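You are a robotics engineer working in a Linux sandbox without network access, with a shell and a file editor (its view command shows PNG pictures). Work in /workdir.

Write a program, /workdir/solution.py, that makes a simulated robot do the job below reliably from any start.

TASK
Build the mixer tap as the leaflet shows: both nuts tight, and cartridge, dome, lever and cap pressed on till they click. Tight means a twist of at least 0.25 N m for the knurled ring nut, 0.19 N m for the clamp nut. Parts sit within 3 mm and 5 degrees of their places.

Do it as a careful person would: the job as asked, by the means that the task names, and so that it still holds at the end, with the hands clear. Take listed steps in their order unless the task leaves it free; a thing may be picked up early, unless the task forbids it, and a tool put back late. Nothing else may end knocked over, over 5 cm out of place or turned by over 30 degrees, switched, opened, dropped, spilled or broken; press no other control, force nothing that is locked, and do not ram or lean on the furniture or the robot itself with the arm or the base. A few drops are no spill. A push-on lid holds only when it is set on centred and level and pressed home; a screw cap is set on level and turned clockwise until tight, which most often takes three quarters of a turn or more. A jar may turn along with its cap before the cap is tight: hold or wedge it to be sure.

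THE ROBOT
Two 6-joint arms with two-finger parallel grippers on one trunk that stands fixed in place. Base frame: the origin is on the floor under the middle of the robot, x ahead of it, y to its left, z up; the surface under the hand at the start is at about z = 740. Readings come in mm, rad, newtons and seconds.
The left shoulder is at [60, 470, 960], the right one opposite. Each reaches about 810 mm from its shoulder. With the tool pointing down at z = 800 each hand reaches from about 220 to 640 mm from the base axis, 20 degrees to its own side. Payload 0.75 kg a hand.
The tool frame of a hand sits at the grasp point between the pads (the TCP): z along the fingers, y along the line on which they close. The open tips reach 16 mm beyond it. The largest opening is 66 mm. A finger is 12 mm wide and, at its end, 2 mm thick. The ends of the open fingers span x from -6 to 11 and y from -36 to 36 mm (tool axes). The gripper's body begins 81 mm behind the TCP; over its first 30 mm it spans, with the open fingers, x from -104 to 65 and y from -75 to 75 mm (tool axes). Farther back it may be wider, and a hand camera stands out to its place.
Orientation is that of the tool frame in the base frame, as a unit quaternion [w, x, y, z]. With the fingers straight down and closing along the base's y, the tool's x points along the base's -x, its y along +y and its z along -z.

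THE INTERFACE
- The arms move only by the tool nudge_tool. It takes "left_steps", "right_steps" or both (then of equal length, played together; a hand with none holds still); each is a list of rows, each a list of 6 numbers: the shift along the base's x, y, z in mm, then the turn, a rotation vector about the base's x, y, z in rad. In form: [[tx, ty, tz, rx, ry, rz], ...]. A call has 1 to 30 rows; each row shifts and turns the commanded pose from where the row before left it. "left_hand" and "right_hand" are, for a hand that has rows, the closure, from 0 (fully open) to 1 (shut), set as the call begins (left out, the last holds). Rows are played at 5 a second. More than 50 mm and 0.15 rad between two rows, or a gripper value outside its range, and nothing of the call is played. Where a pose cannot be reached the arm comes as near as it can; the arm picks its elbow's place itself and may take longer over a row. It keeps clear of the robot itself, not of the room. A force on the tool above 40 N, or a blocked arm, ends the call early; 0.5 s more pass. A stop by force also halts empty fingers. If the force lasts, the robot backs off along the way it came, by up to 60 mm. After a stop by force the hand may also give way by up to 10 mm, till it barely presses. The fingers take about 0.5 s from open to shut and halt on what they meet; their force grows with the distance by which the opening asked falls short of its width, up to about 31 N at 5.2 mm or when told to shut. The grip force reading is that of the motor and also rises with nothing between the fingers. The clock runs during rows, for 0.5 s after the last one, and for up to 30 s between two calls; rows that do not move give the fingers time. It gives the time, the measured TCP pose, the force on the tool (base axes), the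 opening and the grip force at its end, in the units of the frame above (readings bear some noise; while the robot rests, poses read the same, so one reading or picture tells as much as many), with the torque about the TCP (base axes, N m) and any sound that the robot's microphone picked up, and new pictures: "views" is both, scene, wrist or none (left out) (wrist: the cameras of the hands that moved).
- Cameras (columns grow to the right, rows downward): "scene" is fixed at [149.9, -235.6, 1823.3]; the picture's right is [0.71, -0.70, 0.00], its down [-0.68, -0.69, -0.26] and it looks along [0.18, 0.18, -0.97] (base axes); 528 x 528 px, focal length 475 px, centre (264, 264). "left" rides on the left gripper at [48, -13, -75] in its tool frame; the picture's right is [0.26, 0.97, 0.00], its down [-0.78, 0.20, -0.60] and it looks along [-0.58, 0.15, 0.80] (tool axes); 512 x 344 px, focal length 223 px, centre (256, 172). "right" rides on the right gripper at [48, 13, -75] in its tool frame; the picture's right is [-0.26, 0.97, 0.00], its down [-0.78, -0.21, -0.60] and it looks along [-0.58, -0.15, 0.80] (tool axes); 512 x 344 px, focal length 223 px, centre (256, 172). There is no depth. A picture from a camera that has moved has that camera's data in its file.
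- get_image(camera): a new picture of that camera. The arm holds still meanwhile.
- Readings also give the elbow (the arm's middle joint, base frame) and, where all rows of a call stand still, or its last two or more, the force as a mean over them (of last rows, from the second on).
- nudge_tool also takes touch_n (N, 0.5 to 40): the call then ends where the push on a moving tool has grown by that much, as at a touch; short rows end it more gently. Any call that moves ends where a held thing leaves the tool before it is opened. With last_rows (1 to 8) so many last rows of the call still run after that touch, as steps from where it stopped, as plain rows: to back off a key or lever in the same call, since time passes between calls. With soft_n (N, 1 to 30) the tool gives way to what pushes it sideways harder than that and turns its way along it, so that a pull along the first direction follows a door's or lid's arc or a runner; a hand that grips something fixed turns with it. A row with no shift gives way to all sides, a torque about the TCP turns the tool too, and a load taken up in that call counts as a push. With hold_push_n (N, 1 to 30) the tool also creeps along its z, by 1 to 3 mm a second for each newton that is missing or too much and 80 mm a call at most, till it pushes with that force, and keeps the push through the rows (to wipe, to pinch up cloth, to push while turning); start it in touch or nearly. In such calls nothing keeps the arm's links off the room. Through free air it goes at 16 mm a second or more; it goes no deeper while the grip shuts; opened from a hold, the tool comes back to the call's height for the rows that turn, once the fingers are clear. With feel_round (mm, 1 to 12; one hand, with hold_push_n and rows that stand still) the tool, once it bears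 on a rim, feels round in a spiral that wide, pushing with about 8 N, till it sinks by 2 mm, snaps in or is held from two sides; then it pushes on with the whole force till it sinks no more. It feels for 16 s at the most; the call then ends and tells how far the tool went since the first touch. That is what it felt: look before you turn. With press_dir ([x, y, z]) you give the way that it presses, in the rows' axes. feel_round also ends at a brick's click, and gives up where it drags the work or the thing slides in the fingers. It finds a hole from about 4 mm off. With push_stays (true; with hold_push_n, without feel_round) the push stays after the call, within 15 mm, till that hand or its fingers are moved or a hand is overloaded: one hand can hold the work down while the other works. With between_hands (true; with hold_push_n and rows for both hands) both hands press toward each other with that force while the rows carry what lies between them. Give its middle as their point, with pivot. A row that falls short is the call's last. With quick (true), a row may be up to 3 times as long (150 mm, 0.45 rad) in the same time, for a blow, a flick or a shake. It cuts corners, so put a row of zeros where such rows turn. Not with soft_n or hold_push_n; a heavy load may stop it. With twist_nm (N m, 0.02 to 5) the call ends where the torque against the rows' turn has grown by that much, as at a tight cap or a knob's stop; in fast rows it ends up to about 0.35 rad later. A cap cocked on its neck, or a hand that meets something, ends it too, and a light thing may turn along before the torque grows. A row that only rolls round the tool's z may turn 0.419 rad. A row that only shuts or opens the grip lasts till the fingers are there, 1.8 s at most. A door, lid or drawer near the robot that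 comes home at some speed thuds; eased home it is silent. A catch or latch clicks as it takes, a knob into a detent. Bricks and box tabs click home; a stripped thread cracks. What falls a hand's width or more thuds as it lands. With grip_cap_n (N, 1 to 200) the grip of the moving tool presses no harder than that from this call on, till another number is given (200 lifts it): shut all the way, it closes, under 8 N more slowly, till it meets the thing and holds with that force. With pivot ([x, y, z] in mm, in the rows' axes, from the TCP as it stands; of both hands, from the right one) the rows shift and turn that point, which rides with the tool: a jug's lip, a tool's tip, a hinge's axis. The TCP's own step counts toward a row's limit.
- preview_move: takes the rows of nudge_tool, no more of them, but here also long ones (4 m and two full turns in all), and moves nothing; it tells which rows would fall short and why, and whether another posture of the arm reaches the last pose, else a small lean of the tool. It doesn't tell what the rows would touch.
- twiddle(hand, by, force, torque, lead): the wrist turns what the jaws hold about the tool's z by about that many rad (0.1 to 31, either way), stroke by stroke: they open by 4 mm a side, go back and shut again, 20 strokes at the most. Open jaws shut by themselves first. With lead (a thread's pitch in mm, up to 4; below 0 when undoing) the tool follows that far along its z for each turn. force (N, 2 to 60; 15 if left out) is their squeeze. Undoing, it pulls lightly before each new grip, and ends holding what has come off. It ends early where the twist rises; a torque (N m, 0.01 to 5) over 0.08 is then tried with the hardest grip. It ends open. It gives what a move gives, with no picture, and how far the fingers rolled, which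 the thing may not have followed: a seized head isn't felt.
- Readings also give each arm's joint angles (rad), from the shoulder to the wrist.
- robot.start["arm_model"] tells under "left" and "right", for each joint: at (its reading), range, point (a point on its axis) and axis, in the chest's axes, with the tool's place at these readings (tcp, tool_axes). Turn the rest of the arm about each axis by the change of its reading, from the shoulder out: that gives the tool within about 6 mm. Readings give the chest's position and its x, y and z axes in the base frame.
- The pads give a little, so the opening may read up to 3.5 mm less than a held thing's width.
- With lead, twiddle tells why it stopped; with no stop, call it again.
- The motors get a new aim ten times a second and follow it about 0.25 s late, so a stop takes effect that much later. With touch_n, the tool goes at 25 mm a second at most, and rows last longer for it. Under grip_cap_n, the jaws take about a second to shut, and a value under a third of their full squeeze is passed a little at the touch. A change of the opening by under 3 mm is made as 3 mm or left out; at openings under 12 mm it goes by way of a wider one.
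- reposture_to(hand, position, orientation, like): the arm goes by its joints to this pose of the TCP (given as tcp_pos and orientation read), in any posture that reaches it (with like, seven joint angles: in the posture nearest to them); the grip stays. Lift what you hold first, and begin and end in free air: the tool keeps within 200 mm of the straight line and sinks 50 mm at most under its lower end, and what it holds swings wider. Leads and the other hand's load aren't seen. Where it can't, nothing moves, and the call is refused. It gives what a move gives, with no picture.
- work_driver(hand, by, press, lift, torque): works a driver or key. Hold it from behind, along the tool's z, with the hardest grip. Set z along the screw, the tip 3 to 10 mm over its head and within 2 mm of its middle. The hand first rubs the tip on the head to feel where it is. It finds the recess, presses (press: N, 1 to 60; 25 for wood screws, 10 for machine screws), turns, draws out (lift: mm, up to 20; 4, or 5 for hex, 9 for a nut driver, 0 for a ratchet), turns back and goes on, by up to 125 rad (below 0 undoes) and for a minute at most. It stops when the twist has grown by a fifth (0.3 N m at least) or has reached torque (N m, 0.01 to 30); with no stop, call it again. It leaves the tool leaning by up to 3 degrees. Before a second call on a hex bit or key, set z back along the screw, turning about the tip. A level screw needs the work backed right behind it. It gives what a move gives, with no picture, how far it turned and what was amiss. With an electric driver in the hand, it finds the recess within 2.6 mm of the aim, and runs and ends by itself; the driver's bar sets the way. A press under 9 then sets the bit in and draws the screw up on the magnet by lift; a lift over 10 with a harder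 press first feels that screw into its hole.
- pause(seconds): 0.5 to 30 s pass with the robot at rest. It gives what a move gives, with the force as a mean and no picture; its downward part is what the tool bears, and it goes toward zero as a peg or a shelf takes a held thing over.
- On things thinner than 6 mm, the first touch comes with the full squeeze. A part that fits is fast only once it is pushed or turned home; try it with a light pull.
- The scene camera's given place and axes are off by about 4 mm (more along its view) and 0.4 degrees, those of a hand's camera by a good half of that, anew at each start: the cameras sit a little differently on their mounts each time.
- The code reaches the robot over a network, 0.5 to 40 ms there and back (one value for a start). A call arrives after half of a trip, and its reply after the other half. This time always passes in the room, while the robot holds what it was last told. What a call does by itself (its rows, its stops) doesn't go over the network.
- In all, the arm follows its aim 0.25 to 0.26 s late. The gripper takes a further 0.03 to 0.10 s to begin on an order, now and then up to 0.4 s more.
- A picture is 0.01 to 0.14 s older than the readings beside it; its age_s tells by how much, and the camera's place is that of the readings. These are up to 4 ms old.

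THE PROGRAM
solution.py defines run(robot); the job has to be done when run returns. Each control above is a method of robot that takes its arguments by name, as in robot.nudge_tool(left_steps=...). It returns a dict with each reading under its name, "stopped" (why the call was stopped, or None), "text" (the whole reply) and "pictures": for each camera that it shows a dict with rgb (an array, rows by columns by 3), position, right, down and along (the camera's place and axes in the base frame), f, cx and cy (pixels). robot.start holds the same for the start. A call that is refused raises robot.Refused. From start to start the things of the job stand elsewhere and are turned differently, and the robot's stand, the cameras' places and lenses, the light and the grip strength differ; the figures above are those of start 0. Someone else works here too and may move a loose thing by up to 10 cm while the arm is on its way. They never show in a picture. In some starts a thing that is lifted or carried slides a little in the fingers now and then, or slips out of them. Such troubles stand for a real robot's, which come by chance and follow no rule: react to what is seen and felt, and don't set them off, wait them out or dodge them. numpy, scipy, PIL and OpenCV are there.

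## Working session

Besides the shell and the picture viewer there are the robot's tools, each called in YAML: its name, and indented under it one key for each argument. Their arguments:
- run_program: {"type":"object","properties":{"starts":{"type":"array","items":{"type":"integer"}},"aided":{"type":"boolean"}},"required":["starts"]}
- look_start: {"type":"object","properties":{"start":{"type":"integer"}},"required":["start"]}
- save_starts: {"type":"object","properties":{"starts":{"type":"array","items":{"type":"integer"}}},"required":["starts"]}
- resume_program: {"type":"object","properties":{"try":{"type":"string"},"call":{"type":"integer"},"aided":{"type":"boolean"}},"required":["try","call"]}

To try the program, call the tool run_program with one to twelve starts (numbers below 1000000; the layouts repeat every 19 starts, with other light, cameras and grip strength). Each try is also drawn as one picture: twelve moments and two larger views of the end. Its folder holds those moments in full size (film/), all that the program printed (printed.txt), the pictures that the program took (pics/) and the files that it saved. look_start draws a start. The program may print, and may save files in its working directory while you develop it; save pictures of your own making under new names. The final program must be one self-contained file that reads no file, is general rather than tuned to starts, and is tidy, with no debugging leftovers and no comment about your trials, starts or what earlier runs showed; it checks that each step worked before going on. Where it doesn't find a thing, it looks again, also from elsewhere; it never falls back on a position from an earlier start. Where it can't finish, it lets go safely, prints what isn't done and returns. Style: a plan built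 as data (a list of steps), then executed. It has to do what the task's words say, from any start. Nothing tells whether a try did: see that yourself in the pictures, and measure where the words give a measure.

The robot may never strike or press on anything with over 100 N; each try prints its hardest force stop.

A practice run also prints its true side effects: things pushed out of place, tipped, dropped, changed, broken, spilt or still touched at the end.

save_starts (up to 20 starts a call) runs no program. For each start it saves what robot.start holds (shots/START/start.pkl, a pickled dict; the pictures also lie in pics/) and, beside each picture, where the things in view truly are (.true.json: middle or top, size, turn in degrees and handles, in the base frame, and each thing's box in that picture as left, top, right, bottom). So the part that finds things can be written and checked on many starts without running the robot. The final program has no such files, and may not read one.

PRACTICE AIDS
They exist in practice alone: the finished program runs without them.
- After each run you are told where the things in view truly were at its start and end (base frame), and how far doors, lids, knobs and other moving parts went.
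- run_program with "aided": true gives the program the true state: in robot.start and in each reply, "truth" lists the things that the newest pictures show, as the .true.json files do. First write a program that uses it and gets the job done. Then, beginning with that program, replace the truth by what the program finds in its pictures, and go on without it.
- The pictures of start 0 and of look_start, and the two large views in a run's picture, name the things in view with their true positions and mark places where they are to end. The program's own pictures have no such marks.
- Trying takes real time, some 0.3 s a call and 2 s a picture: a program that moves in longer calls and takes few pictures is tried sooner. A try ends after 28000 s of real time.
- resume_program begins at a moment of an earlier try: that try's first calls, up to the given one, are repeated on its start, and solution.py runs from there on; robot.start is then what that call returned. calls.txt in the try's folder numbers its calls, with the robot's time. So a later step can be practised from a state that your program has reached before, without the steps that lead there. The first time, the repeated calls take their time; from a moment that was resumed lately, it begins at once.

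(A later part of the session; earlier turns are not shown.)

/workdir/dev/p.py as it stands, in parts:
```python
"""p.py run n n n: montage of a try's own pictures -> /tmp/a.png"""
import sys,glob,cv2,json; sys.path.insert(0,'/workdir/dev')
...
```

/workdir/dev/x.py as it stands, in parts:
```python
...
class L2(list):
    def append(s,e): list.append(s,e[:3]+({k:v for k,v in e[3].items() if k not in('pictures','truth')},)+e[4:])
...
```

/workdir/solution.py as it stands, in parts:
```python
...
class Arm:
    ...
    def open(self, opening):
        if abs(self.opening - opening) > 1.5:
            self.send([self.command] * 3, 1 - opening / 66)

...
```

View /workdir/runs/063_start238/film.png

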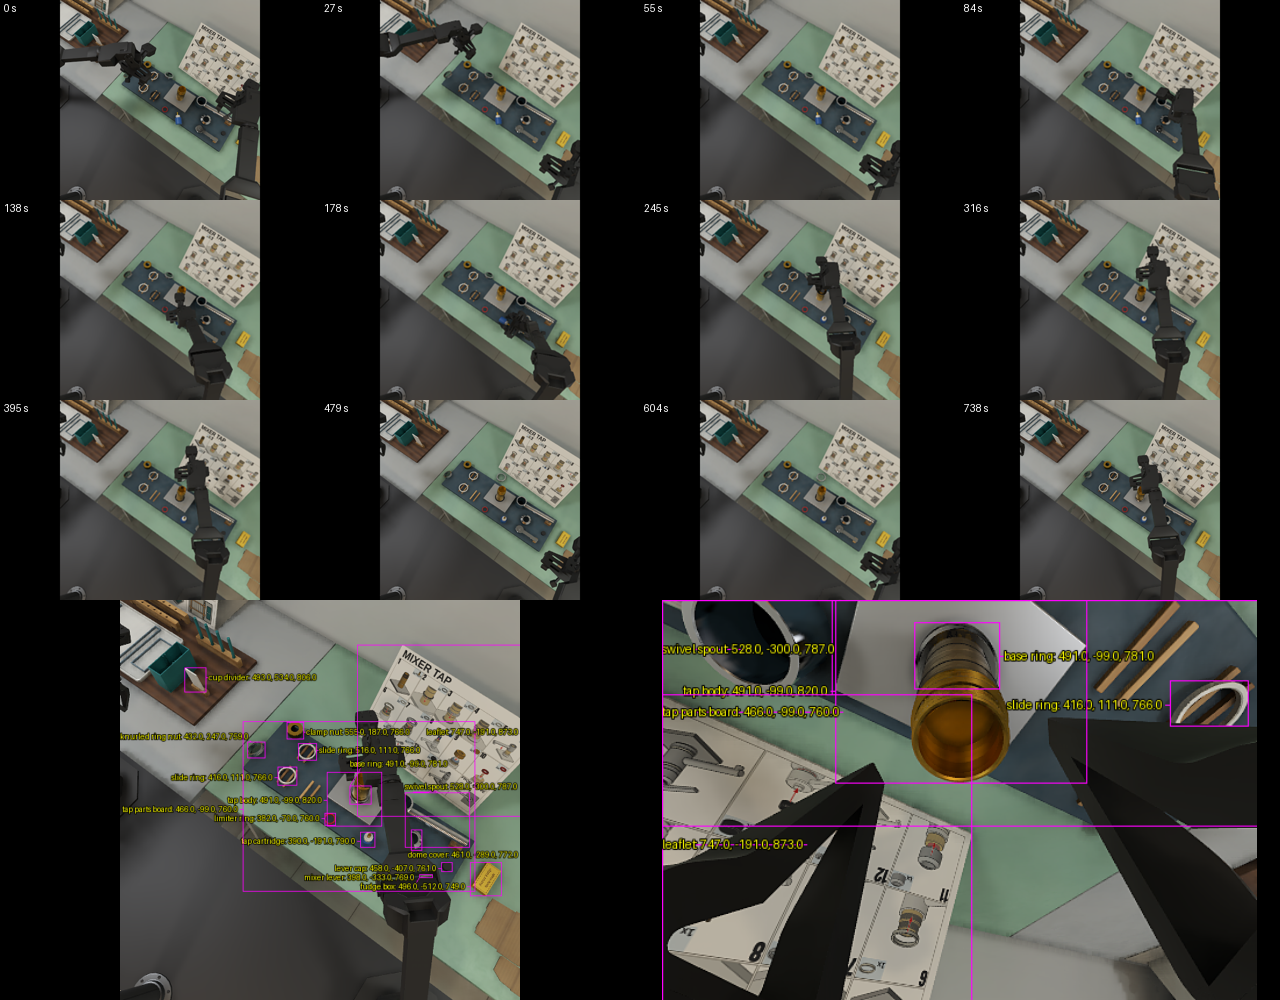

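```bash
cd /workdir; export OMP_NUM_THREADS=1 OPENBLAS_NUM_THREADS=1; python3 -c "import solution; print('imports ok')"; sed -n 1,26p solution.py; python3 - <<'E'
import ast,re,collections,builtins
s=open('/workdir/solution.py').read(); t=ast.parse(s)
words=collections.Counter(re.findall(r'[A-Za-z_]\w*',s))
for n in ast.walk(t):
    if isinstance(n,(ast.FunctionDef,ast.ClassDef)) and words[n.name]<2 and not n.name.startswith('__'): print('unused def',n.name)
    if isinstance(n,ast.FunctionDef):
        st={x.id for x in ast.walk(n) if isinstance(x,ast.Name) and isinstance(x.ctx,ast.Store)}; ld={x.id for x in ast.walk(n) if isinstance(x,ast.Name) and isinstance(x.ctx,ast.Load)}
        if st-ld-{'_'}: print('unused local',n.name,st-ld-{'_'})
defined={x.id for x in ast.walk(t) if isinstance(x,ast.Name) and isinstance(x.ctx,ast.Store)}|{x.name for x in ast.walk(t) if isinstance(x,(ast.FunctionDef,ast.ClassDef))}|{x.arg for x in ast.walk(t) if isinstance(x,ast.arg)}|{(a.asname or a.name).split('.')[0] for x in ast.walk(t) if isinstance(x,(ast.Import,ast.ImportFrom)) for a in x.names}|{x.name for x in ast.walk(t) if isinstance(x,ast.ExceptHandler)}|set(dir(builtins))
print('undefined',{x.id for x in ast.walk(t) if isinstance(x,ast.Name)}-defined)
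for n in t.body:
    if isinstance(n,ast.Assign):
        for x in ast.walk(n.targets[0]):
            if isinstance(x,ast.Name) and words[x.id]<2: print('unused const',x.id)
E
grep -n -i -E "NOTE\(|OPTIONS|pickle|truth|open\(['\"]|\btrial|\brun [0-9]|start [0-9]|debug|TODO" solution.py; grep -n "print(" solution.py; cp solution.py /tmp/solution_065.py; rm -rf /tmp/src_065; cp -r src /tmp/src_065
```

```text
imports ok
"""Builds the mixer tap of the leaflet with a two-armed robot.

The job is the list PLAN at the end of this file; `run` carries it out step by step.
The parts are found by fitting their outlines to the hand cameras' pictures, and the same pictures of the board
calibrate the soft arms. A part that lies badly is first set down anew. Each step is checked by sight, grip width,
height, twist or sound, and tried again if it has failed.
"""
import contextlib
import functools
import itertools
import math
import re
from dataclasses import dataclass, field

import cv2
import numpy as np
from scipy.spatial.transform import Rotation

X, Y, Z = np.eye(3)
DOWN = np.diag([-1.0, 1.0, -1.0])   # fingers straight down, closing along the base's y
HANDS = ("left", "right")


class Trouble(Exception):
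    """A step did not work out."""

undefined set()
746:        self.note(robot.start)
749:    def note(self, reply):
810:            arm.note(reply)
813:    def send(self, commands, closure=None, **options):
822:            options[self.hand + "_hand"] = closure
824:            stopped = self.call("nudge_tool", **{self.hand + "_steps": rows[first:first + 30]}, **options)["stopped"]
831:    def follow(self, path, free=True, **options):
841:        stopped = self.send(commands + commands[-1:], **options)
883:            slopes, options = self.slopes(tip) * weights[:, None], []
886:                options.append((norm(slopes @ step - miss) ** 2 + ((slopes * used * Play.SLIP) ** 2).sum(), step))
887:            step = min(options[1:], key=lambda option: option[0])[1]
1027:    start, options = thing.pose, []
1034:        options.append((scores.max(), thing.pose.shifted(shifts[scores.argmax()])))
1035:    thing.pose = max(options, key=lambda option: option[0])[1]
1107:    ground, options = haze.ground, []
1114:        options.append((scores.max(), Pose(places[scores.argmax()], R)))
1115:    score, foot = max(options, key=lambda option: option[0])
1278:def assign(options, names, things):
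1279:    """Chooses, from the options (share, amount of outline, thing), the parts with these names that stay clear of the things."""
1281:    for share, _, thing in sorted(options, key=lambda option: (0.3 - option[0]) * option[1] ** 0.4):
1287:        swapped = [max(((share, thing) for share, _, thing in options
1306:        options = []
1311:                    options.append((*examine(thing, best_views(thing, pictures, 5), haze.ground, known[:2]), thing))
1312:        found += assign(options, missing, known[1:] + found)
1318:    shape, options = SHAPES[name], []
1327:            options.append((*examine(thing, pictures, ground, known[:2]), thing))
1328:    return assign([option for option in options if option[0] > 0.45], [name], known[1:])
1920:        options = {}
1929:                    if cost < options.get((arm, kind), [np.inf])[0]:
1930:                        options[arm, kind] = cost, grasp
1931:        if not options:
1933:        return options
1969:        options = self.mounts(step)
1970:        least = max(17, min(cost for cost, _ in options.values()))
1974:                mounts = {key: option for key, option in options.items() if option[0] < least + slack}
2018:        shape, options = SHAPES[step.part], []
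2029:            options.append((share + 0.08 * (not k), thing))
2030:        share, thing = max(options, key=lambda option: option[0])
2261:        height, options = max(step.seat, step.catch - self.turned / 360 * self.PITCH), []
2265:            options.append(((len(poses) > 4) * (min(len(poses), 19) - lean / 8 + spare), poses))
2266:        poses = max(options, key=lambda option: option[0])[1]
2423:            print(f"{step.title}: {trouble}")
2433:            print("not done:", "; ".join(step.title for step in plan[number:]))
2435:    print("the tap is built")
```

run_program:
  starts: [240,241,242,243,244,245,246,247,248,249]

```text
start 240: the program ran to its end; ended at 1457 s after 693 calls; force stops 0; side effects: none; picture: runs/065_start240/film.png
truly, at the start (base frame, mm): base seal middle [366.0, 26.0, 765.0], turned -90.0 degrees; base ring middle [466.0, 26.0, 762.0], turned -90.0 degrees; slide ring middle [366.0, 111.0, 766.0], turned -90.0 degrees; swivel spout middle [478.0, -300.0, 787.0], turned 0.0 degrees; slide ring middle [466.0, 111.0, 766.0], turned -90.0 degrees; limiter ring middle [322.0, -157.0, 760.0], turned 12.0 degrees; knurled ring nut middle [381.0, 223.0, 762.0], turned 35.0 degrees; tap cartridge middle [324.0, -91.0, 773.0], turned 84.0 degrees; clamp nut middle [499.0, 184.0, 766.0], turned 157.0 degrees; dome cover middle [411.0, -289.0, 772.0], turned -90.0 degrees; mixer lever middle [348.0, -333.0, 769.0], turned 0.0 degrees; lever cap middle [411.0, -369.0, 761.0], turned -90.0 degrees; tap body middle [441.0, -99.0, 820.0], turned -90.0 degrees; tap parts board middle [416.0, -99.0, 760.0], turned -90.0 degrees; leaflet middle [670.0, -122.0, 873.0], turned -84.0 degrees
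truly, at the end (base frame, mm): base seal middle [442.0, -99.0, 772.0], turned -119.0 degrees; base ring middle [441.0, -99.0, 781.0], turned -165.0 degrees; slide ring middle [442.0, -99.0, 790.0], turned 164.0 degrees; swivel spout middle [355.0, -99.0, 825.0], turned -91.0 degrees; clamp nut middle [441.0, -99.0, 883.0], turned -10.0 degrees; cup divider middle [443.0, 534.0, 806.0], turned -90.0 degrees; brown mailer left inner wall middle [359.0, -583.0, 741.0], turned to 0.0 degrees (shut 90.0, open 0.0); fudge box middle [446.0, -512.0, 749.0], turned -3.0 degrees; brown mailer left wall top middle [359.0, -617.0, 741.0], turned to 0.0 degrees (shut 90.0, open 0.0); brown mailer left front ear middle [270.0, -661.0, 741.0], turned to -0.0 degrees (shut 90.0, open 0.0); brown mailer left outer wall middle [359.0, -652.0, 741.0], turned to -0.0 degrees (shut 90.0, open 0.0); brown mailer left back ear middle [448.0, -661.0, 741.0], turned to 0.0 degrees (shut 90.0, open 0.0); glass peg middle [601.0, 517.0, 815.0], turned -90.0 degrees; glass peg middle [601.0, 565.0, 815.0], turned -90.0 degrees
truly, parts that move: brown mailer left inner wall turns from 90 (shut) to 0 (open) degrees: 0 at the start, 0 to 0 on the way, 0 at the end; brown mailer left wall top turns from 90 (shut) to 0 (open) degrees: 0 at the start, 0 to 0 on the way, 0 at the end; brown mailer left front ear turns from 90 (shut) to 0 (open) degrees: -0 at the start, -0 to -0 on the way, -0 at the end; brown mailer left outer wall turns from 90 (shut) to 0 (open) degrees: -0 at the start, -0 to -0 on the way, -0 at the end; brown mailer left lid wing turns from 90 (shut) to 0 (open) degrees: 0 at the start, 0 to 0 on the way, 0 at the end; brown mailer left back ear turns from 90 (shut) to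 0 (open) degrees: 0 at the start, 0 to 0 on the way, 0 at the end
fit the spout: the right arm was stopped: stopped in row 17 (right hand): the held thing left the tool; the commanded pose is now the measured one
fit the spout: the right arm was stopped: stopped in row 12 (right hand): the held thing left the tool; the commanded pose is now the measured one
the tap is built

start 241: the program ran to its end; ended at 1338 s after 644 calls; force stops 0; side effects: none; picture: runs/065_start241/film.png
truly, at the start (base frame, mm): base seal middle [416.0, 76.0, 765.0], turned -90.0 degrees; base ring middle [516.0, 76.0, 762.0], turned -90.0 degrees; slide ring middle [416.0, 161.0, 766.0], turned -90.0 degrees; swivel spout middle [528.0, -250.0, 787.0], turned 0.0 degrees; slide ring middle [516.0, 161.0, 766.0], turned -90.0 degrees; limiter ring middle [461.0, -383.0, 760.0], turned 136.0 degrees; knurled ring nut middle [392.0, 271.0, 762.0], turned 60.0 degrees; tap cartridge middle [363.0, 8.0, 773.0], turned -87.0 degrees; clamp nut middle [497.0, 269.0, 766.0], turned 29.0 degrees; dome cover middle [461.0, -239.0, 772.0], turned -90.0 degrees; mixer lever middle [350.0, -351.0, 769.0], turned -134.0 degrees; lever cap middle [374.0, -77.0, 761.0], turned 76.0 degrees; tap body middle [491.0, -49.0, 820.0], turned -90.0 degrees; tap parts board middle [466.0, -49.0, 760.0], turned -90.0 degrees
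truly, at the end (base frame, mm): base seal middle [492.0, -47.0, 772.0], turned -135.0 degrees; base ring middle [493.0, -48.0, 781.0], turned 147.0 degrees; slide ring middle [493.0, -48.0, 790.0], turned -156.0 degrees; swivel spout middle [407.0, -48.0, 825.0], turned -90.0 degrees; knurled ring nut middle [493.0, -47.0, 863.0], turned 81.0 degrees; clamp nut middle [493.0, -47.0, 883.0], turned -58.0 degrees; dome cover middle [493.0, -47.0, 886.0], turned 59.0 degrees; mixer lever middle [449.0, -47.0, 921.0], turned -90.0 degrees; lever cap middle [493.0, -47.0, 935.0], turned -44.0 degrees; brown mailer left front ear middle [319.0, -611.0, 741.0], turned to -0.0 degrees (shut 90.0, open 0.0); brown mailer left inner wall middle [408.0, -533.0, 741.0], turned to 0.0 degrees (shut 90.0, open 0.0); brown mailer left wall top middle [408.0, -567.0, 741.0], turned to 0.0 degrees (shut 90.0, open 0.0); brown mailer left outer wall middle [408.0, -602.0, 741.0], turned to -0.0 degrees (shut 90.0, open 0.0); fudge box middle [496.0, -462.0, 749.0], turned -3.0 degrees; brown mailer front wall middle [318.0, -727.0, 741.0], turned to 0.0 degrees (shut 90.0, open 0.0); brown mailer left back ear middle [498.0, -611.0, 741.0], turned to 0.0 degrees (shut 90.0, open 0.0)
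truly, parts that move: brown mailer left front ear turns from 90 (shut) to 0 (open) degrees: -0 at the start, -0 to -0 on the way, -0 at the end; brown mailer left inner wall turns from 90 (shut) to 0 (open) degrees: 0 at the start, 0 to 0 on the way, 0 at the end; brown mailer left wall top turns from 90 (shut) to 0 (open) degrees: 0 at the start, 0 to 0 on the way, 0 at the end; brown mailer left outer wall turns from 90 (shut) to 0 (open) degrees: -0 at the start, -0 to -0 on the way, -0 at the end; brown mailer left back ear turns from 90 (shut) to 0 (open) degrees: 0 at the start, 0 to 0 on the way, 0 at the end; brown mailer left lid wing turns from 90 (shut) to 0 (open) degrees: 0 at the start, 0 to 0 on the way, 0 at the end; brown mailer front wall turns from 90 (shut) to 0 (open) degrees: 0 at the start, 0 to 0 on the way, 0 at the end
the tap is built

start 242: the program ran to its end; ended at 1444 s after 717 calls; force stops 0; side effects: none; picture: runs/065_start242/film.png
truly, at the start (base frame, mm): base seal middle [416.0, 26.0, 765.0], turned -90.0 degrees; base ring middle [565.0, 36.0, 762.0], turned -175.0 degrees; slide ring middle [416.0, 111.0, 766.0], turned -90.0 degrees; swivel spout middle [528.0, -300.0, 787.0], turned 0.0 degrees; slide ring middle [516.0, 111.0, 766.0], turned -90.0 degrees; limiter ring middle [382.0, -53.0, 760.0], turned 156.0 degrees; knurled ring nut middle [363.0, 247.0, 755.0], turned 49.0 degrees; tap cartridge middle [276.0, -177.0, 758.0], turned 16.0 degrees; clamp nut middle [527.0, 253.0, 761.0], turned -150.0 degrees; dome cover middle [461.0, -289.0, 772.0], turned -90.0 degrees; mixer lever middle [356.0, -356.0, 763.0], turned 18.0 degrees; lever cap middle [527.0, -479.0, 745.0],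 turned 177.0 degrees; tap body middle [491.0, -99.0, 820.0], turned -90.0 degrees; tap parts board middle [466.0, -99.0, 760.0], turned -90.0 degrees; fudge box middle [496.0, -512.0, 749.0], turned -3.0 degrees; brown mailer left inner wall middle [408.0, -583.0, 741.0], turned to 0.0 degrees (shut 90.0, open 0.0)
truly, at the end (base frame, mm): base ring middle [493.0, -98.0, 781.0], turned 95.0 degrees; swivel spout middle [407.0, -99.0, 825.0], turned -90.0 degrees; limiter ring middle [493.0, -98.0, 897.0], turned -70.0 degrees; knurled ring nut middle [493.0, -98.0, 863.0], turned -92.0 degrees; clamp nut middle [493.0, -98.0, 883.0], turned -165.0 degrees; dome cover middle [493.0, -98.0, 886.0], turned 75.0 degrees; mixer lever middle [449.0, -97.0, 921.0], turned -92.0 degrees; lever cap middle [492.0, -98.0, 935.0], turned 41.0 degrees; cup divider middle [493.0, 534.0, 806.0], turned -90.0 degrees; brown mailer left inner wall middle [408.0, -583.0, 741.0], turned to 0.0 degrees (shut 90.0, open 0.0); brown mailer left front ear middle [319.0, -661.0, 741.0], turned to -0.0 degrees (shut 90.0, open 0.0); brown mailer left wall top middle [408.0, -617.0, 741.0], turned to 0.0 degrees (shut 90.0, open 0.0); fudge box middle [496.0, -512.0, 749.0], turned -3.0 degrees; brown mailer left outer wall middle [408.0, -652.0, 741.0], turned to -0.0 degrees (shut 90.0, open 0.0)
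truly, parts that move: brown mailer left inner wall turns from 90 (shut) to 0 (open) degrees: 0 at the start, 0 to 0 on the way, 0 at the end; brown mailer left front ear turns from 90 (shut) to 0 (open) degrees: -0 at the start, -0 to -0 on the way, -0 at the end; brown mailer left wall top turns from 90 (shut) to 0 (open) degrees: 0 at the start, 0 to 0 on the way, 0 at the end; brown mailer left outer wall turns from 90 (shut) to 0 (open) degrees: -0 at the start, -0 to -0 on the way, -0 at the end; brown mailer left back ear turns from 90 (shut) to 0 (open) degrees: 0 at the start, 0 to 0 on the way, 0 at the end
the tap is built

start 243: the program ran to its end; ended at 1464 s after 705 calls; force stops 0; side effects: none; picture: runs/065_start243/film.png
truly, at the start (base frame, mm): base seal middle [416.0, 126.0, 765.0], turned -90.0 degrees; base ring middle [542.0, 351.0, 758.0], turned -10.0 degrees; slide ring middle [416.0, 211.0, 766.0], turned -90.0 degrees; swivel spout middle [528.0, -200.0, 787.0], turned 0.0 degrees; slide ring middle [516.0, 211.0, 766.0], turned -90.0 degrees; limiter ring middle [362.0, -40.0, 760.0], turned -78.0 degrees; knurled ring nut middle [366.0, 289.0, 762.0], turned -92.0 degrees; tap cartridge middle [459.0, -133.0, 773.0], turned 44.0 degrees; clamp nut middle [441.0, 308.0, 766.0], turned 179.0 degrees; dome cover middle [370.0, -116.0, 772.0], turned 59.0 degrees; mixer lever middle [346.0, -268.0, 769.0], turned -59.0 degrees; lever cap middle [441.0, -250.0, 761.0], turned -95.0 degrees; tap body middle [491.0, 1.0, 820.0], turned -90.0 degrees; tap parts board middle [466.0, 1.0, 760.0], turned -90.0 degrees; fudge box middle [496.0, -412.0, 749.0], turned -3.0 degrees; brown mailer left inner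 wall middle [409.0, -483.0, 741.0], turned to 0.0 degrees (shut 90.0, open 0.0)
truly, at the end (base frame, mm): base ring middle [493.0, 2.0, 781.0], turned -162.0 degrees; swivel spout middle [408.0, 3.0, 825.0], turned -91.0 degrees; limiter ring middle [493.0, 2.0, 897.0], turned 57.0 degrees; knurled ring nut middle [493.0, 2.0, 863.0], turned 92.0 degrees; tap cartridge middle [493.0, 2.0, 888.0], turned -6.0 degrees; clamp nut middle [493.0, 2.0, 883.0], turned -106.0 degrees; dome cover middle [493.0, 2.0, 886.0], turned -113.0 degrees; mixer lever middle [449.0, 4.0, 921.0], turned -93.0 degrees; lever cap middle [493.0, 2.0, 935.0], turned 114.0 degrees; brown mailer left front ear middle [320.0, -561.0, 741.0], turned to -0.0 degrees (shut 90.0, open 0.0); brown mailer left inner wall middle [409.0, -483.0, 741.0], turned to 0.0 degrees (shut 90.0, open 0.0); brown mailer left wall top middle [409.0, -517.0, 741.0], turned to 0.0 degrees (shut 90.0, open 0.0); brown mailer left outer wall middle [409.0, -552.0, 741.0], turned to -0.0 degrees (shut 90.0, open 0.0); cup divider middle [493.0, 634.0, 806.0], turned -90.0 degrees; fudge box middle [496.0, -412.0, 749.0], turned -3.0 degrees; brown mailer front wall middle [319.0, -677.0, 741.0], turned to 0.0 degrees (shut 90.0, open 0.0)
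truly, parts that move: brown mailer left inner wall turns from 90 (shut) to 0 (open) degrees: 0 at the start, 0 to 0 on the way, 0 at the end; brown mailer left front ear turns from 90 (shut) to 0 (open) degrees: -0 at the start, -0 to -0 on the way, -0 at the end; brown mailer left wall top turns from 90 (shut) to 0 (open) degrees: 0 at the start, 0 to 0 on the way, 0 at the end; brown mailer left outer wall turns from 90 (shut) to 0 (open) degrees: -0 at the start, -0 to -0 on the way, -0 at the end; brown mailer left lid wing turns from 90 (shut) to 0 (open) degrees: 0 at the start, 0 to 0 on the way, 0 at the end; brown mailer left back ear turns from 90 (shut) to 0 (open) degrees: 0 at the start, 0 to 0 on the way, 0 at the end; brown mailer front wall turns from 90 (shut) to 0 (open) degrees: 0 at the start, 0 to 0 on the way, 0 at the end
the tap is built

start 244: the program ran to its end; ended at 1379 s after 662 calls; force stops 0; side effects: none; picture: runs/065_start244/film.png
truly, at the start (base frame, mm): base seal middle [416.0, 76.0, 765.0], turned -90.0 degrees; base ring middle [516.0, 76.0, 762.0], turned -90.0 degrees; slide ring middle [416.0, 161.0, 766.0], turned -90.0 degrees; swivel spout middle [528.0, -250.0, 787.0], turned 0.0 degrees; slide ring middle [516.0, 161.0, 766.0], turned -90.0 degrees; limiter ring middle [372.0, -71.0, 760.0], turned 135.0 degrees; knurled ring nut middle [357.0, 249.0, 760.0], turned -132.0 degrees; tap cartridge middle [455.0, -368.0, 773.0], turned 167.0 degrees; clamp nut middle [492.0, 237.0, 766.0], turned 85.0 degrees; dome cover middle [461.0, -239.0, 772.0], turned -90.0 degrees; mixer lever middle [398.0, -283.0, 769.0], turned 0.0 degrees; lever cap middle [387.0, -186.0, 761.0],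 turned -86.0 degrees; tap body middle [491.0, -49.0, 820.0], turned -90.0 degrees; tap parts board middle [466.0, -49.0, 760.0], turned -90.0 degrees
truly, at the end (base frame, mm): base seal middle [493.0, -48.0, 772.0], turned -135.0 degrees; base ring middle [493.0, -48.0, 781.0], turned -72.0 degrees; swivel spout middle [408.0, -47.0, 825.0], turned -91.0 degrees; slide ring middle [493.0, -48.0, 790.0], turned -153.0 degrees; limiter ring middle [494.0, -48.0, 897.0], turned -74.0 degrees; knurled ring nut middle [493.0, -48.0, 863.0], turned 157.0 degrees; clamp nut middle [493.0, -48.0, 883.0], turned 13.0 degrees; dome cover middle [493.0, -48.0, 886.0], turned -165.0 degrees; mixer lever middle [450.0, -46.0, 921.0], turned -91.0 degrees; lever cap middle [494.0, -47.0, 935.0], turned -176.0 degrees; brown mailer left front ear middle [319.0, -611.0, 741.0], turned to -0.0 degrees (shut 90.0, open 0.0); brown mailer left inner wall middle [408.0, -533.0, 741.0], turned to 0.0 degrees (shut 90.0, open 0.0); cup divider middle [493.0, 584.0, 806.0], turned -90.0 degrees; brown mailer left wall top middle [408.0, -567.0, 741.0], turned to 0.0 degrees (shut 90.0, open 0.0); brown mailer left outer wall middle [408.0, -602.0, 741.0], turned to -0.0 degrees (shut 90.0, open 0.0); fudge box middle [496.0, -462.0, 749.0], turned -3.0 degrees
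truly, parts that move: brown mailer left front ear turns from 90 (shut) to 0 (open) degrees: -0 at the start, -0 to -0 on the way, -0 at the end; brown mailer left inner wall turns from 90 (shut) to 0 (open) degrees: 0 at the start, 0 to 0 on the way, 0 at the end; brown mailer left wall top turns from 90 (shut) to 0 (open) degrees: 0 at the start, 0 to 0 on the way, 0 at the end; brown mailer left outer wall turns from 90 (shut) to 0 (open) degrees: -0 at the start, -0 to -0 on the way, -0 at the end; brown mailer left back ear turns from 90 (shut) to 0 (open) degrees: 0 at the start, 0 to 0 on the way, 0 at the end; brown mailer left lid wing turns from 90 (shut) to 0 (open) degrees: 0 at the start, 0 to 0 on the way, 0 at the end
the tap is built

start 245: the program ran to its end; ended at 1144 s after 553 calls; force stops 0; side effects: none; picture: runs/065_start245/film.png
truly, at the start (base frame, mm): base seal middle [416.0, -24.0, 765.0], turned -90.0 degrees; base ring middle [516.0, -24.0, 762.0], turned -90.0 degrees; slide ring middle [416.0, 61.0, 766.0], turned -90.0 degrees; swivel spout middle [528.0, -350.0, 787.0], turned 0.0 degrees; slide ring middle [516.0, 61.0, 766.0], turned -90.0 degrees; limiter ring middle [394.0, -131.0, 760.0], turned 86.0 degrees; knurled ring nut middle [350.0, 183.0, 755.0], turned 131.0 degrees; tap cartridge middle [387.0, -301.0, 773.0], turned 73.0 degrees; clamp nut middle [522.0, 179.0, 766.0], turned 77.0 degrees; dome cover middle [461.0, -339.0, 772.0], turned -90.0 degrees; mixer lever middle [371.0, -404.0, 769.0], turned 12.0 degrees; lever cap middle [471.0, -433.0, 761.0], turned 72.0 degrees; tap body middle [491.0, -149.0, 820.0], turned -90.0 degrees; tap parts board middle [466.0, -149.0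, 760.0], turned -90.0 degrees; leaflet middle [751.0, -72.0, 873.0], turned -83.0 degrees
truly, at the end (base frame, mm): base seal middle [490.0, -149.0, 772.0], turned -79.0 degrees; base ring middle [491.0, -149.0, 781.0], turned -105.0 degrees; swivel spout middle [405.0, -148.0, 825.0], turned -91.0 degrees; limiter ring middle [491.0, -149.0, 897.0], turned 101.0 degrees; knurled ring nut middle [491.0, -149.0, 863.0], turned -98.0 degrees; clamp nut middle [491.0, -149.0, 883.0], turned 51.0 degrees; dome cover middle [491.0, -149.0, 886.0], turned -135.0 degrees; mixer lever middle [447.0, -149.0, 921.0], turned -90.0 degrees; lever cap middle [491.0, -149.0, 935.0], turned 41.0 degrees; cup divider middle [493.0, 484.0, 806.0], turned -90.0 degrees; brown mailer left inner wall middle [408.0, -633.0, 741.0], turned to 0.0 degrees (shut 90.0, open 0.0); fudge box middle [496.0, -562.0, 749.0], turned -3.0 degrees; brown mailer left front ear middle [319.0, -711.0, 741.0], turned to -0.0 degrees (shut 90.0, open 0.0); brown mailer left wall top middle [408.0, -667.0, 741.0], turned to 0.0 degrees (shut 90.0, open 0.0); brown mailer left outer wall middle [408.0, -702.0, 741.0], turned to -0.0 degrees (shut 90.0, open 0.0)
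truly, parts that move: brown mailer left inner wall turns from 90 (shut) to 0 (open) degrees: 0 at the start, 0 to 0 on the way, 0 at the end; brown mailer left wall top turns from 90 (shut) to 0 (open) degrees: 0 at the start, 0 to 0 on the way, 0 at the end; brown mailer left outer wall turns from 90 (shut) to 0 (open) degrees: -0 at the start, -0 to -0 on the way, -0 at the end; brown mailer left front ear turns from 90 (shut) to 0 (open) degrees: -0 at the start, -0 to -0 on the way, -0 at the end
the tap is built

start 246: the program ran to its end; ended at 1375 s after 663 calls; force stops 0; side effects: none; picture: runs/065_start246/film.png
truly, at the start (base frame, mm): base seal middle [416.0, 76.0, 765.0], turned -90.0 degrees; base ring middle [516.0, 76.0, 762.0], turned -90.0 degrees; slide ring middle [416.0, 161.0, 766.0], turned -90.0 degrees; swivel spout middle [528.0, -250.0, 787.0], turned 0.0 degrees; slide ring middle [516.0, 161.0, 766.0], turned -90.0 degrees; limiter ring middle [356.0, -94.0, 755.0], turned 10.0 degrees; knurled ring nut middle [389.0, 280.0, 762.0], turned -18.0 degrees; tap cartridge middle [461.0, -164.0, 790.0], turned -90.0 degrees; clamp nut middle [522.0, 288.0, 766.0], turned -73.0 degrees; dome cover middle [461.0, -239.0, 772.0], turned -90.0 degrees; mixer lever middle [354.0, -260.0, 769.0], turned -158.0 degrees; lever cap middle [395.0, -382.0, 761.0], turned -87.0 degrees; tap body middle [491.0, -49.0, 820.0], turned -90.0 degrees; tap parts board middle [466.0, -49.0, 760.0], turned -90.0 degrees; fudge box middle [496.0, -462.0, 749.0], turned -3.0 degrees; leaflet middle [748.0, 8.0, 873.0], turned -75.0 degrees
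truly, at the end (base frame, mm): base seal middle [493.0, -47.0, 772.0], turned -138.0 degrees; base ring middle [493.0, -47.0, 781.0], turned -167.0 degrees; slide ring middle [493.0, -48.0, 790.0], turned -123.0 degrees; swivel spout middle [407.0, -46.0, 825.0], turned -91.0 degrees; slide ring middle [494.0, -48.0, 853.0], turned 162.0 degrees; limiter ring middle [493.0, -47.0, 897.0], turned 162.0 degrees; knurled ring nut middle [493.0, -47.0, 863.0], turned -74.0 degrees; tap cartridge middle [493.0, -47.0, 888.0], turned 134.0 degrees; clamp nut middle [493.0, -47.0, 883.0], turned 154.0 degrees; dome cover middle [493.0, -47.0, 886.0], turned 90.0 degrees; mixer lever middle [449.0, -49.0, 921.0], turned -88.0 degrees; lever cap middle [493.0, -47.0, 935.0], turned 94.0 degrees; brown mailer left front ear middle [320.0, -611.0, 741.0], turned to -0.0 degrees (shut 90.0, open 0.0); brown mailer left inner wall middle [409.0, -533.0, 741.0], turned to 0.0 degrees (shut 90.0, open 0.0); brown mailer left wall top middle [409.0, -567.0, 741.0], turned to 0.0 degrees (shut 90.0, open 0.0); cup divider middle [493.0, 584.0, 806.0], turned -90.0 degrees
truly, parts that move: brown mailer left inner wall turns from 90 (shut) to 0 (open) degrees: 0 at the start, 0 to 0 on the way, 0 at the end; brown mailer left wall top turns from 90 (shut) to 0 (open) degrees: 0 at the start, 0 to 0 on the way, 0 at the end; brown mailer left outer wall turns from 90 (shut) to 0 (open) degrees: -0 at the start, -0 to -0 on the way, -0 at the end; brown mailer left front ear turns from 90 (shut) to 0 (open) degrees: -0 at the start, -0 to -0 on the way, -0 at the end; brown mailer left lid wing turns from 90 (shut) to 0 (open) degrees: 0 at the start, 0 to 0 on the way, 0 at the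 end; brown mailer left back ear turns from 90 (shut) to 0 (open) degrees: 0 at the start, 0 to 0 on the way, 0 at the end
the tap is built

start 247: the program ran to its end; ended at 1421 s after 680 calls; force stops 0; side effects: none; picture: runs/065_start247/film.png
truly, at the start (base frame, mm): base seal middle [366.0, 76.0, 765.0], turned -90.0 degrees; base ring middle [325.0, -28.0, 762.0], turned 146.0 degrees; slide ring middle [366.0, 161.0, 766.0], turned -90.0 degrees; swivel spout middle [580.0, -307.0, 761.0], turned 88.0 degrees; slide ring middle [466.0, 161.0, 766.0], turned -90.0 degrees; limiter ring middle [386.0, -169.0, 760.0], turned -84.0 degrees; knurled ring nut middle [313.0, 279.0, 757.0], turned 123.0 degrees; tap cartridge middle [408.0, -366.0, 773.0], turned 178.0 degrees; clamp nut middle [438.0, 303.0, 761.0], turned 111.0 degrees; dome cover middle [300.0, -117.0, 768.0], turned 166.0 degrees; mixer lever middle [348.0, -283.0, 769.0], turned 0.0 degrees; lever cap middle [301.0, -187.0, 753.0], turned -45.0 degrees; tap body middle [441.0, -49.0, 820.0], turned -90.0 degrees; tap parts board middle [416.0, -49.0, 760.0], turned -90.0 degrees
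truly, at the end (base frame, mm): base ring middle [442.0, -49.0, 781.0], turned 159.0 degrees; slide ring middle [443.0, -48.0, 853.0], turned 11.0 degrees; swivel spout middle [356.0, -48.0, 825.0], turned -91.0 degrees; slide ring middle [442.0, -48.0, 790.0], turned 58.0 degrees; knurled ring nut middle [442.0, -48.0, 863.0], turned -95.0 degrees; clamp nut middle [442.0, -48.0, 883.0], turned -130.0 degrees; dome cover middle [442.0, -48.0, 886.0], turned -171.0 degrees; mixer lever middle [398.0, -48.0, 921.0], turned -90.0 degrees; lever cap middle [442.0, -48.0, 935.0], turned 23.0 degrees; brown mailer left inner wall middle [358.0, -533.0, 741.0], turned to 0.0 degrees (shut 90.0, open 0.0); brown mailer left front ear middle [269.0, -611.0, 741.0], turned to -0.0 degrees (shut 90.0, open 0.0); brown mailer left wall top middle [358.0, -567.0, 741.0], turned to 0.0 degrees (shut 90.0, open 0.0); cup divider middle [443.0, 584.0, 806.0], turned -90.0 degrees; brown mailer left outer wall middle [358.0, -602.0, 741.0], turned to -0.0 degrees (shut 90.0, open 0.0); fudge box middle [446.0, -462.0, 749.0], turned -3.0 degrees; brown mailer left back ear middle [448.0, -611.0, 741.0], turned to 0.0 degrees (shut 90.0, open 0.0)
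truly, parts that move: brown mailer left inner wall turns from 90 (shut) to 0 (open) degrees: 0 at the start, 0 to 0 on the way, 0 at the end; brown mailer left wall top turns from 90 (shut) to 0 (open) degrees: 0 at the start, 0 to 0 on the way, 0 at the end; brown mailer left front ear turns from 90 (shut) to 0 (open) degrees: -0 at the start, -0 to -0 on the way, -0 at the end; brown mailer left outer wall turns from 90 (shut) to 0 (open) degrees: -0 at the start, -0 to -0 on the way, -0 at the end; brown mailer left back ear turns from 90 (shut) to 0 (open) degrees: 0 at the start, 0 to 0 on the way, 0 at the end
the tap is built

start 248: the program ran to its end; ended at 1267 s after 629 calls; force stops 0; side effects: none; picture: runs/065_start248/film.png
truly, at the start (base frame, mm): base seal middle [416.0, 26.0, 765.0], turned -90.0 degrees; base ring middle [541.0, 33.0, 762.0], turned -101.0 degrees; slide ring middle [416.0, 111.0, 766.0], turned -90.0 degrees; swivel spout middle [528.0, -300.0, 787.0], turned 0.0 degrees; slide ring middle [516.0, 111.0, 766.0], turned -90.0 degrees; limiter ring middle [367.0, -35.0, 760.0], turned 70.0 degrees; knurled ring nut middle [378.0, 198.0, 762.0], turned -55.0 degrees; tap cartridge middle [370.0, -156.0, 774.0], turned 23.0 degrees; clamp nut middle [539.0, 204.0, 766.0], turned -37.0 degrees; dome cover middle [461.0, -289.0, 772.0], turned -90.0 degrees; mixer lever middle [358.0, -378.0, 769.0], turned -14.0 degrees; lever cap middle [430.0, -359.0, 761.0], turned 47.0 degrees; tap body middle [491.0, -99.0, 820.0], turned -90.0 degrees; tap parts board middle [466.0, -99.0, 760.0], turned -90.0 degrees; fudge box middle [496.0, -512.0, 749.0], turned -3.0 degrees
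truly, at the end (base frame, mm): base seal middle [489.0, -101.0, 772.0], turned 172.0 degrees; base ring middle [490.0, -101.0, 781.0], turned 138.0 degrees; slide ring middle [491.0, -101.0, 853.0], turned -169.0 degrees; swivel spout middle [404.0, -100.0, 825.0], turned -91.0 degrees; slide ring middle [490.0, -101.0, 790.0], turned 134.0 degrees; limiter ring middle [490.0, -101.0, 897.0], turned -171.0 degrees; knurled ring nut middle [490.0, -101.0, 863.0], turned -157.0 degrees; clamp nut middle [490.0, -101.0, 883.0], turned 11.0 degrees; dome cover middle [490.0, -101.0, 886.0], turned -46.0 degrees; mixer lever middle [446.0, -101.0, 921.0], turned -90.0 degrees; lever cap middle [490.0, -101.0, 935.0], turned 32.0 degrees; brown mailer left inner wall middle [408.0, -583.0, 741.0], turned to 0.0 degrees (shut 90.0, open 0.0); brown mailer left front ear middle [319.0, -661.0, 741.0], turned to -0.0 degrees (shut 90.0, open 0.0); brown mailer left wall top middle [408.0, -617.0, 741.0], turned to 0.0 degrees (shut 90.0, open 0.0); fudge box middle [496.0, -512.0, 749.0], turned -3.0 degrees; brown mailer left outer wall middle [408.0, -652.0, 741.0], turned to -0.0 degrees (shut 90.0, open 0.0)
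truly, parts that move: brown mailer left inner wall turns from 90 (shut) to 0 (open) degrees: 0 at the start, 0 to 0 on the way, 0 at the end; brown mailer left front ear turns from 90 (shut) to 0 (open) degrees: -0 at the start, -0 to -0 on the way, -0 at the end; brown mailer left wall top turns from 90 (shut) to 0 (open) degrees: 0 at the start, 0 to 0 on the way, 0 at the end; brown mailer left outer wall turns from 90 (shut) to 0 (open) degrees: -0 at the start, -0 to -0 on the way, -0 at the end
the tap is built

start 249: the program ran to its end; ended at 1414 s after 690 calls; force stops 0; side effects: none; picture: runs/065_start249/film.png
truly, at the start (base frame, mm): base seal middle [416.0, 26.0, 765.0], turned -90.0 degrees; base ring middle [516.0, 26.0, 762.0], turned -90.0 degrees; slide ring middle [416.0, 111.0, 766.0], turned -90.0 degrees; swivel spout middle [620.0, -309.0, 761.0], turned 80.0 degrees; slide ring middle [516.0, 111.0, 766.0], turned -90.0 degrees; limiter ring middle [355.0, -174.0, 755.0], turned -112.0 degrees; knurled ring nut middle [367.0, 229.0, 758.0], turned 103.0 degrees; tap cartridge middle [461.0, -214.0, 790.0], turned -90.0 degrees; clamp nut middle [504.0, 218.0, 766.0], turned -47.0 degrees; dome cover middle [461.0, -289.0, 772.0], turned -90.0 degrees; mixer lever middle [398.0, -333.0, 769.0], turned 0.0 degrees; lever cap middle [450.0, -433.0, 761.0], turned 7.0 degrees; tap body middle [491.0, -99.0, 820.0], turned -90.0 degrees; tap parts board middle [466.0, -99.0, 760.0], turned -90.0 degrees; fudge box middle [496.0, -512.0, 749.0], turned -3.0 degrees
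truly, at the end (base frame, mm): base seal middle [493.0, -99.0, 772.0], turned -158.0 degrees; base ring middle [492.0, -99.0, 781.0], turned 177.0 degrees; swivel spout middle [406.0, -98.0, 825.0], turned -91.0 degrees; slide ring middle [492.0, -99.0, 790.0], turned 179.0 degrees; limiter ring middle [492.0, -99.0, 897.0], turned 162.0 degrees; knurled ring nut middle [492.0, -99.0, 863.0], turned 55.0 degrees; clamp nut middle [492.0, -99.0, 883.0], turned -163.0 degrees; dome cover middle [492.0, -99.0, 886.0], turned 122.0 degrees; mixer lever middle [448.0, -98.0, 921.0], turned -90.0 degrees; lever cap middle [492.0, -99.0, 935.0], turned 112.0 degrees; cup divider middle [493.0, 534.0, 806.0], turned -90.0 degrees; brown mailer left inner wall middle [408.0, -583.0, 741.0], turned to 0.0 degrees (shut 90.0, open 0.0); brown mailer left front ear middle [319.0, -661.0, 741.0], turned to -0.0 degrees (shut 90.0, open 0.0); brown mailer left wall top middle [408.0, -617.0, 741.0], turned to 0.0 degrees (shut 90.0, open 0.0); fudge box middle [496.0, -512.0, 749.0], turned -3.0 degrees; brown mailer left outer wall middle [408.0, -652.0, 741.0], turned to -0.0 degrees (shut 90.0, open 0.0)
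truly, parts that move: brown mailer left inner wall turns from 90 (shut) to 0 (open) degrees: 0 at the start, 0 to 0 on the way, 0 at the end; brown mailer left front ear turns from 90 (shut) to 0 (open) degrees: -0 at the start, -0 to -0 on the way, -0 at the end; brown mailer left wall top turns from 90 (shut) to 0 (open) degrees: 0 at the start, 0 to 0 on the way, 0 at the end; brown mailer left outer wall turns from 90 (shut) to 0 (open) degrees: -0 at the start, -0 to -0 on the way, -0 at the end; brown mailer left lid wing turns from 90 (shut) to 0 (open) degrees: 0 at the start, 0 to 0 on the way, 0 at the end; brown mailer left back ear turns from 90 (shut) to 0 (open) degrees: 0 at the start, 0 to 0 on the way, 0 at the end
the tap is built
```

```bash
cd /workdir; python3 - <<'E'
import glob,cv2,numpy as np
ims=[]
for s in range(240,250):
    f=sorted(glob.glob('/workdir/runs/065_start%d/film/*.png'%s))[-1]; im=cv2.imread(f)
    h,w=im.shape[:2]; im=cv2.resize(im[h//8:-h//8,w//8:-w//8],(330,330),interpolation=cv2.INTER_AREA); cv2.putText(im,str(s),(4,18),0,0.6,(0,255,255),2); ims.append(im)
cv2.imwrite('/tmp/a.png',np.vstack([np.hstack(ims[:5]),np.hstack(ims[5:])]))
E
tail -1 runs/065_start240/calls.txt; cat runs/065_start240/pics/000_scene.json
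```

```text
693 1457.0 s nudge_tool
{"position": [142.4, -712.0, 1459.7], "right": [0.9363, -0.3512, 0.0], "down": [-0.2471, -0.6587, -0.7107], "along": [0.2496, 0.6654, -0.7035], "f": 598.0, "cx": 264.0, "cy": 264.0, "age_s": 0.118}
```

View /tmp/a.png

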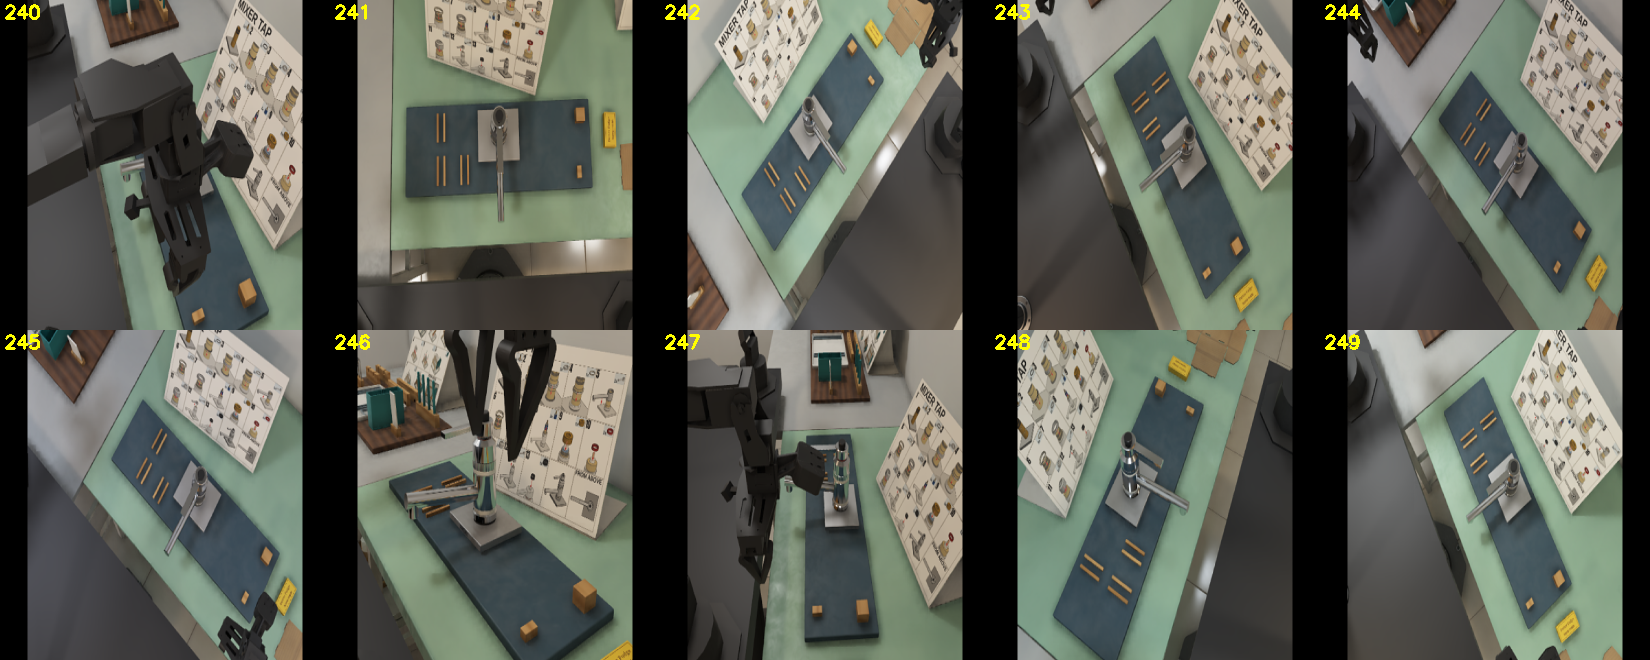

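```bash
cd /workdir; cmp solution.py /tmp/solution_065.py && cp solution.py /workdir/final.py && cat > solution.py <<'E'
def run(robot):
    robot.nudge_tool(right_steps=[[15, 40, 20, 0, 0, 0]] * 4 + [[0] * 6] * 3)
    robot.get_image(camera="scene")
E
```

```text
(no output)
```

resume_program:
  try: "065_start240"
  call: 693

```text
start 240: the program ran to its end; ended at 1459 s after 2 calls; force stops 0; side effects: none; picture: runs/066_start240/film.png
truly, at the start (base frame, mm): base seal middle [366.0, 26.0, 765.0], turned -90.0 degrees; base ring middle [466.0, 26.0, 762.0], turned -90.0 degrees; slide ring middle [366.0, 111.0, 766.0], turned -90.0 degrees; swivel spout middle [478.0, -300.0, 787.0], turned 0.0 degrees; slide ring middle [466.0, 111.0, 766.0], turned -90.0 degrees; limiter ring middle [322.0, -157.0, 760.0], turned 12.0 degrees; knurled ring nut middle [381.0, 223.0, 762.0], turned 35.0 degrees; tap cartridge middle [324.0, -91.0, 773.0], turned 84.0 degrees; clamp nut middle [499.0, 184.0, 766.0], turned 157.0 degrees; dome cover middle [411.0, -289.0, 772.0], turned -90.0 degrees; mixer lever middle [348.0, -333.0, 769.0], turned 0.0 degrees; lever cap middle [411.0, -369.0, 761.0], turned -90.0 degrees; tap body middle [441.0, -99.0, 820.0], turned -90.0 degrees; tap parts board middle [416.0, -99.0, 760.0], turned -90.0 degrees; leaflet middle [670.0, -122.0, 873.0], turned -84.0 degrees
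truly, at the end (base frame, mm): base seal middle [442.0, -99.0, 772.0], turned -119.0 degrees; base ring middle [441.0, -99.0, 781.0], turned -165.0 degrees; slide ring middle [442.0, -99.0, 790.0], turned 164.0 degrees; swivel spout middle [355.0, -99.0, 825.0], turned -91.0 degrees; slide ring middle [442.0, -100.0, 853.0], turned 133.0 degrees; limiter ring middle [442.0, -99.0, 897.0], turned -34.0 degrees; knurled ring nut middle [441.0, -99.0, 863.0], turned 131.0 degrees; tap cartridge middle [442.0, -99.0, 888.0], turned -157.0 degrees; clamp nut middle [441.0, -99.0, 883.0], turned -10.0 degrees; dome cover middle [441.0, -99.0, 886.0], turned -43.0 degrees; mixer lever middle [398.0, -97.0, 921.0], turned -92.0 degrees; lever cap middle [442.0, -99.0, 935.0], turned -121.0 degrees; cup divider middle [443.0, 534.0, 806.0], turned -90.0 degrees; tap body middle [441.0, -99.0, 820.0], turned -90.0 degrees; glass peg middle [601.0, 565.0, 815.0], turned -90.0 degrees; tap parts board middle [417.0, -99.0, 760.0], turned -90.0 degrees
truly, parts that move: brown mailer left inner wall turns from 90 (shut) to 0 (open) degrees: 0 at the start, 0 to 0 on the way, 0 at the end; brown mailer left wall top turns from 90 (shut) to 0 (open) degrees: 0 at the start, 0 to 0 on the way, 0 at the end; brown mailer left front ear turns from 90 (shut) to 0 (open) degrees: -0 at the start, -0 to -0 on the way, -0 at the end; brown mailer left outer wall turns from 90 (shut) to 0 (open) degrees: -0 at the start, -0 to -0 on the way, -0 at the end; brown mailer left lid wing turns from 90 (shut) to 0 (open) degrees: 0 at the start, 0 to 0 on the way, 0 at the end; brown mailer left back ear turns from 90 (shut) to 0 (open) degrees: 0 at the start, 0 to 0 on the way, 0 at the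 end
```

```bash
cd /workdir; cp /tmp/solution_065.py solution.py; cmp solution.py runs/065_start249/solution.py && echo "restored: same file as in run 065"; python3 -c "import solution; print(callable(solution.run))"; wc -l solution.py
```

```text
restored: same file as in run 065
True
2439 solution.py
```

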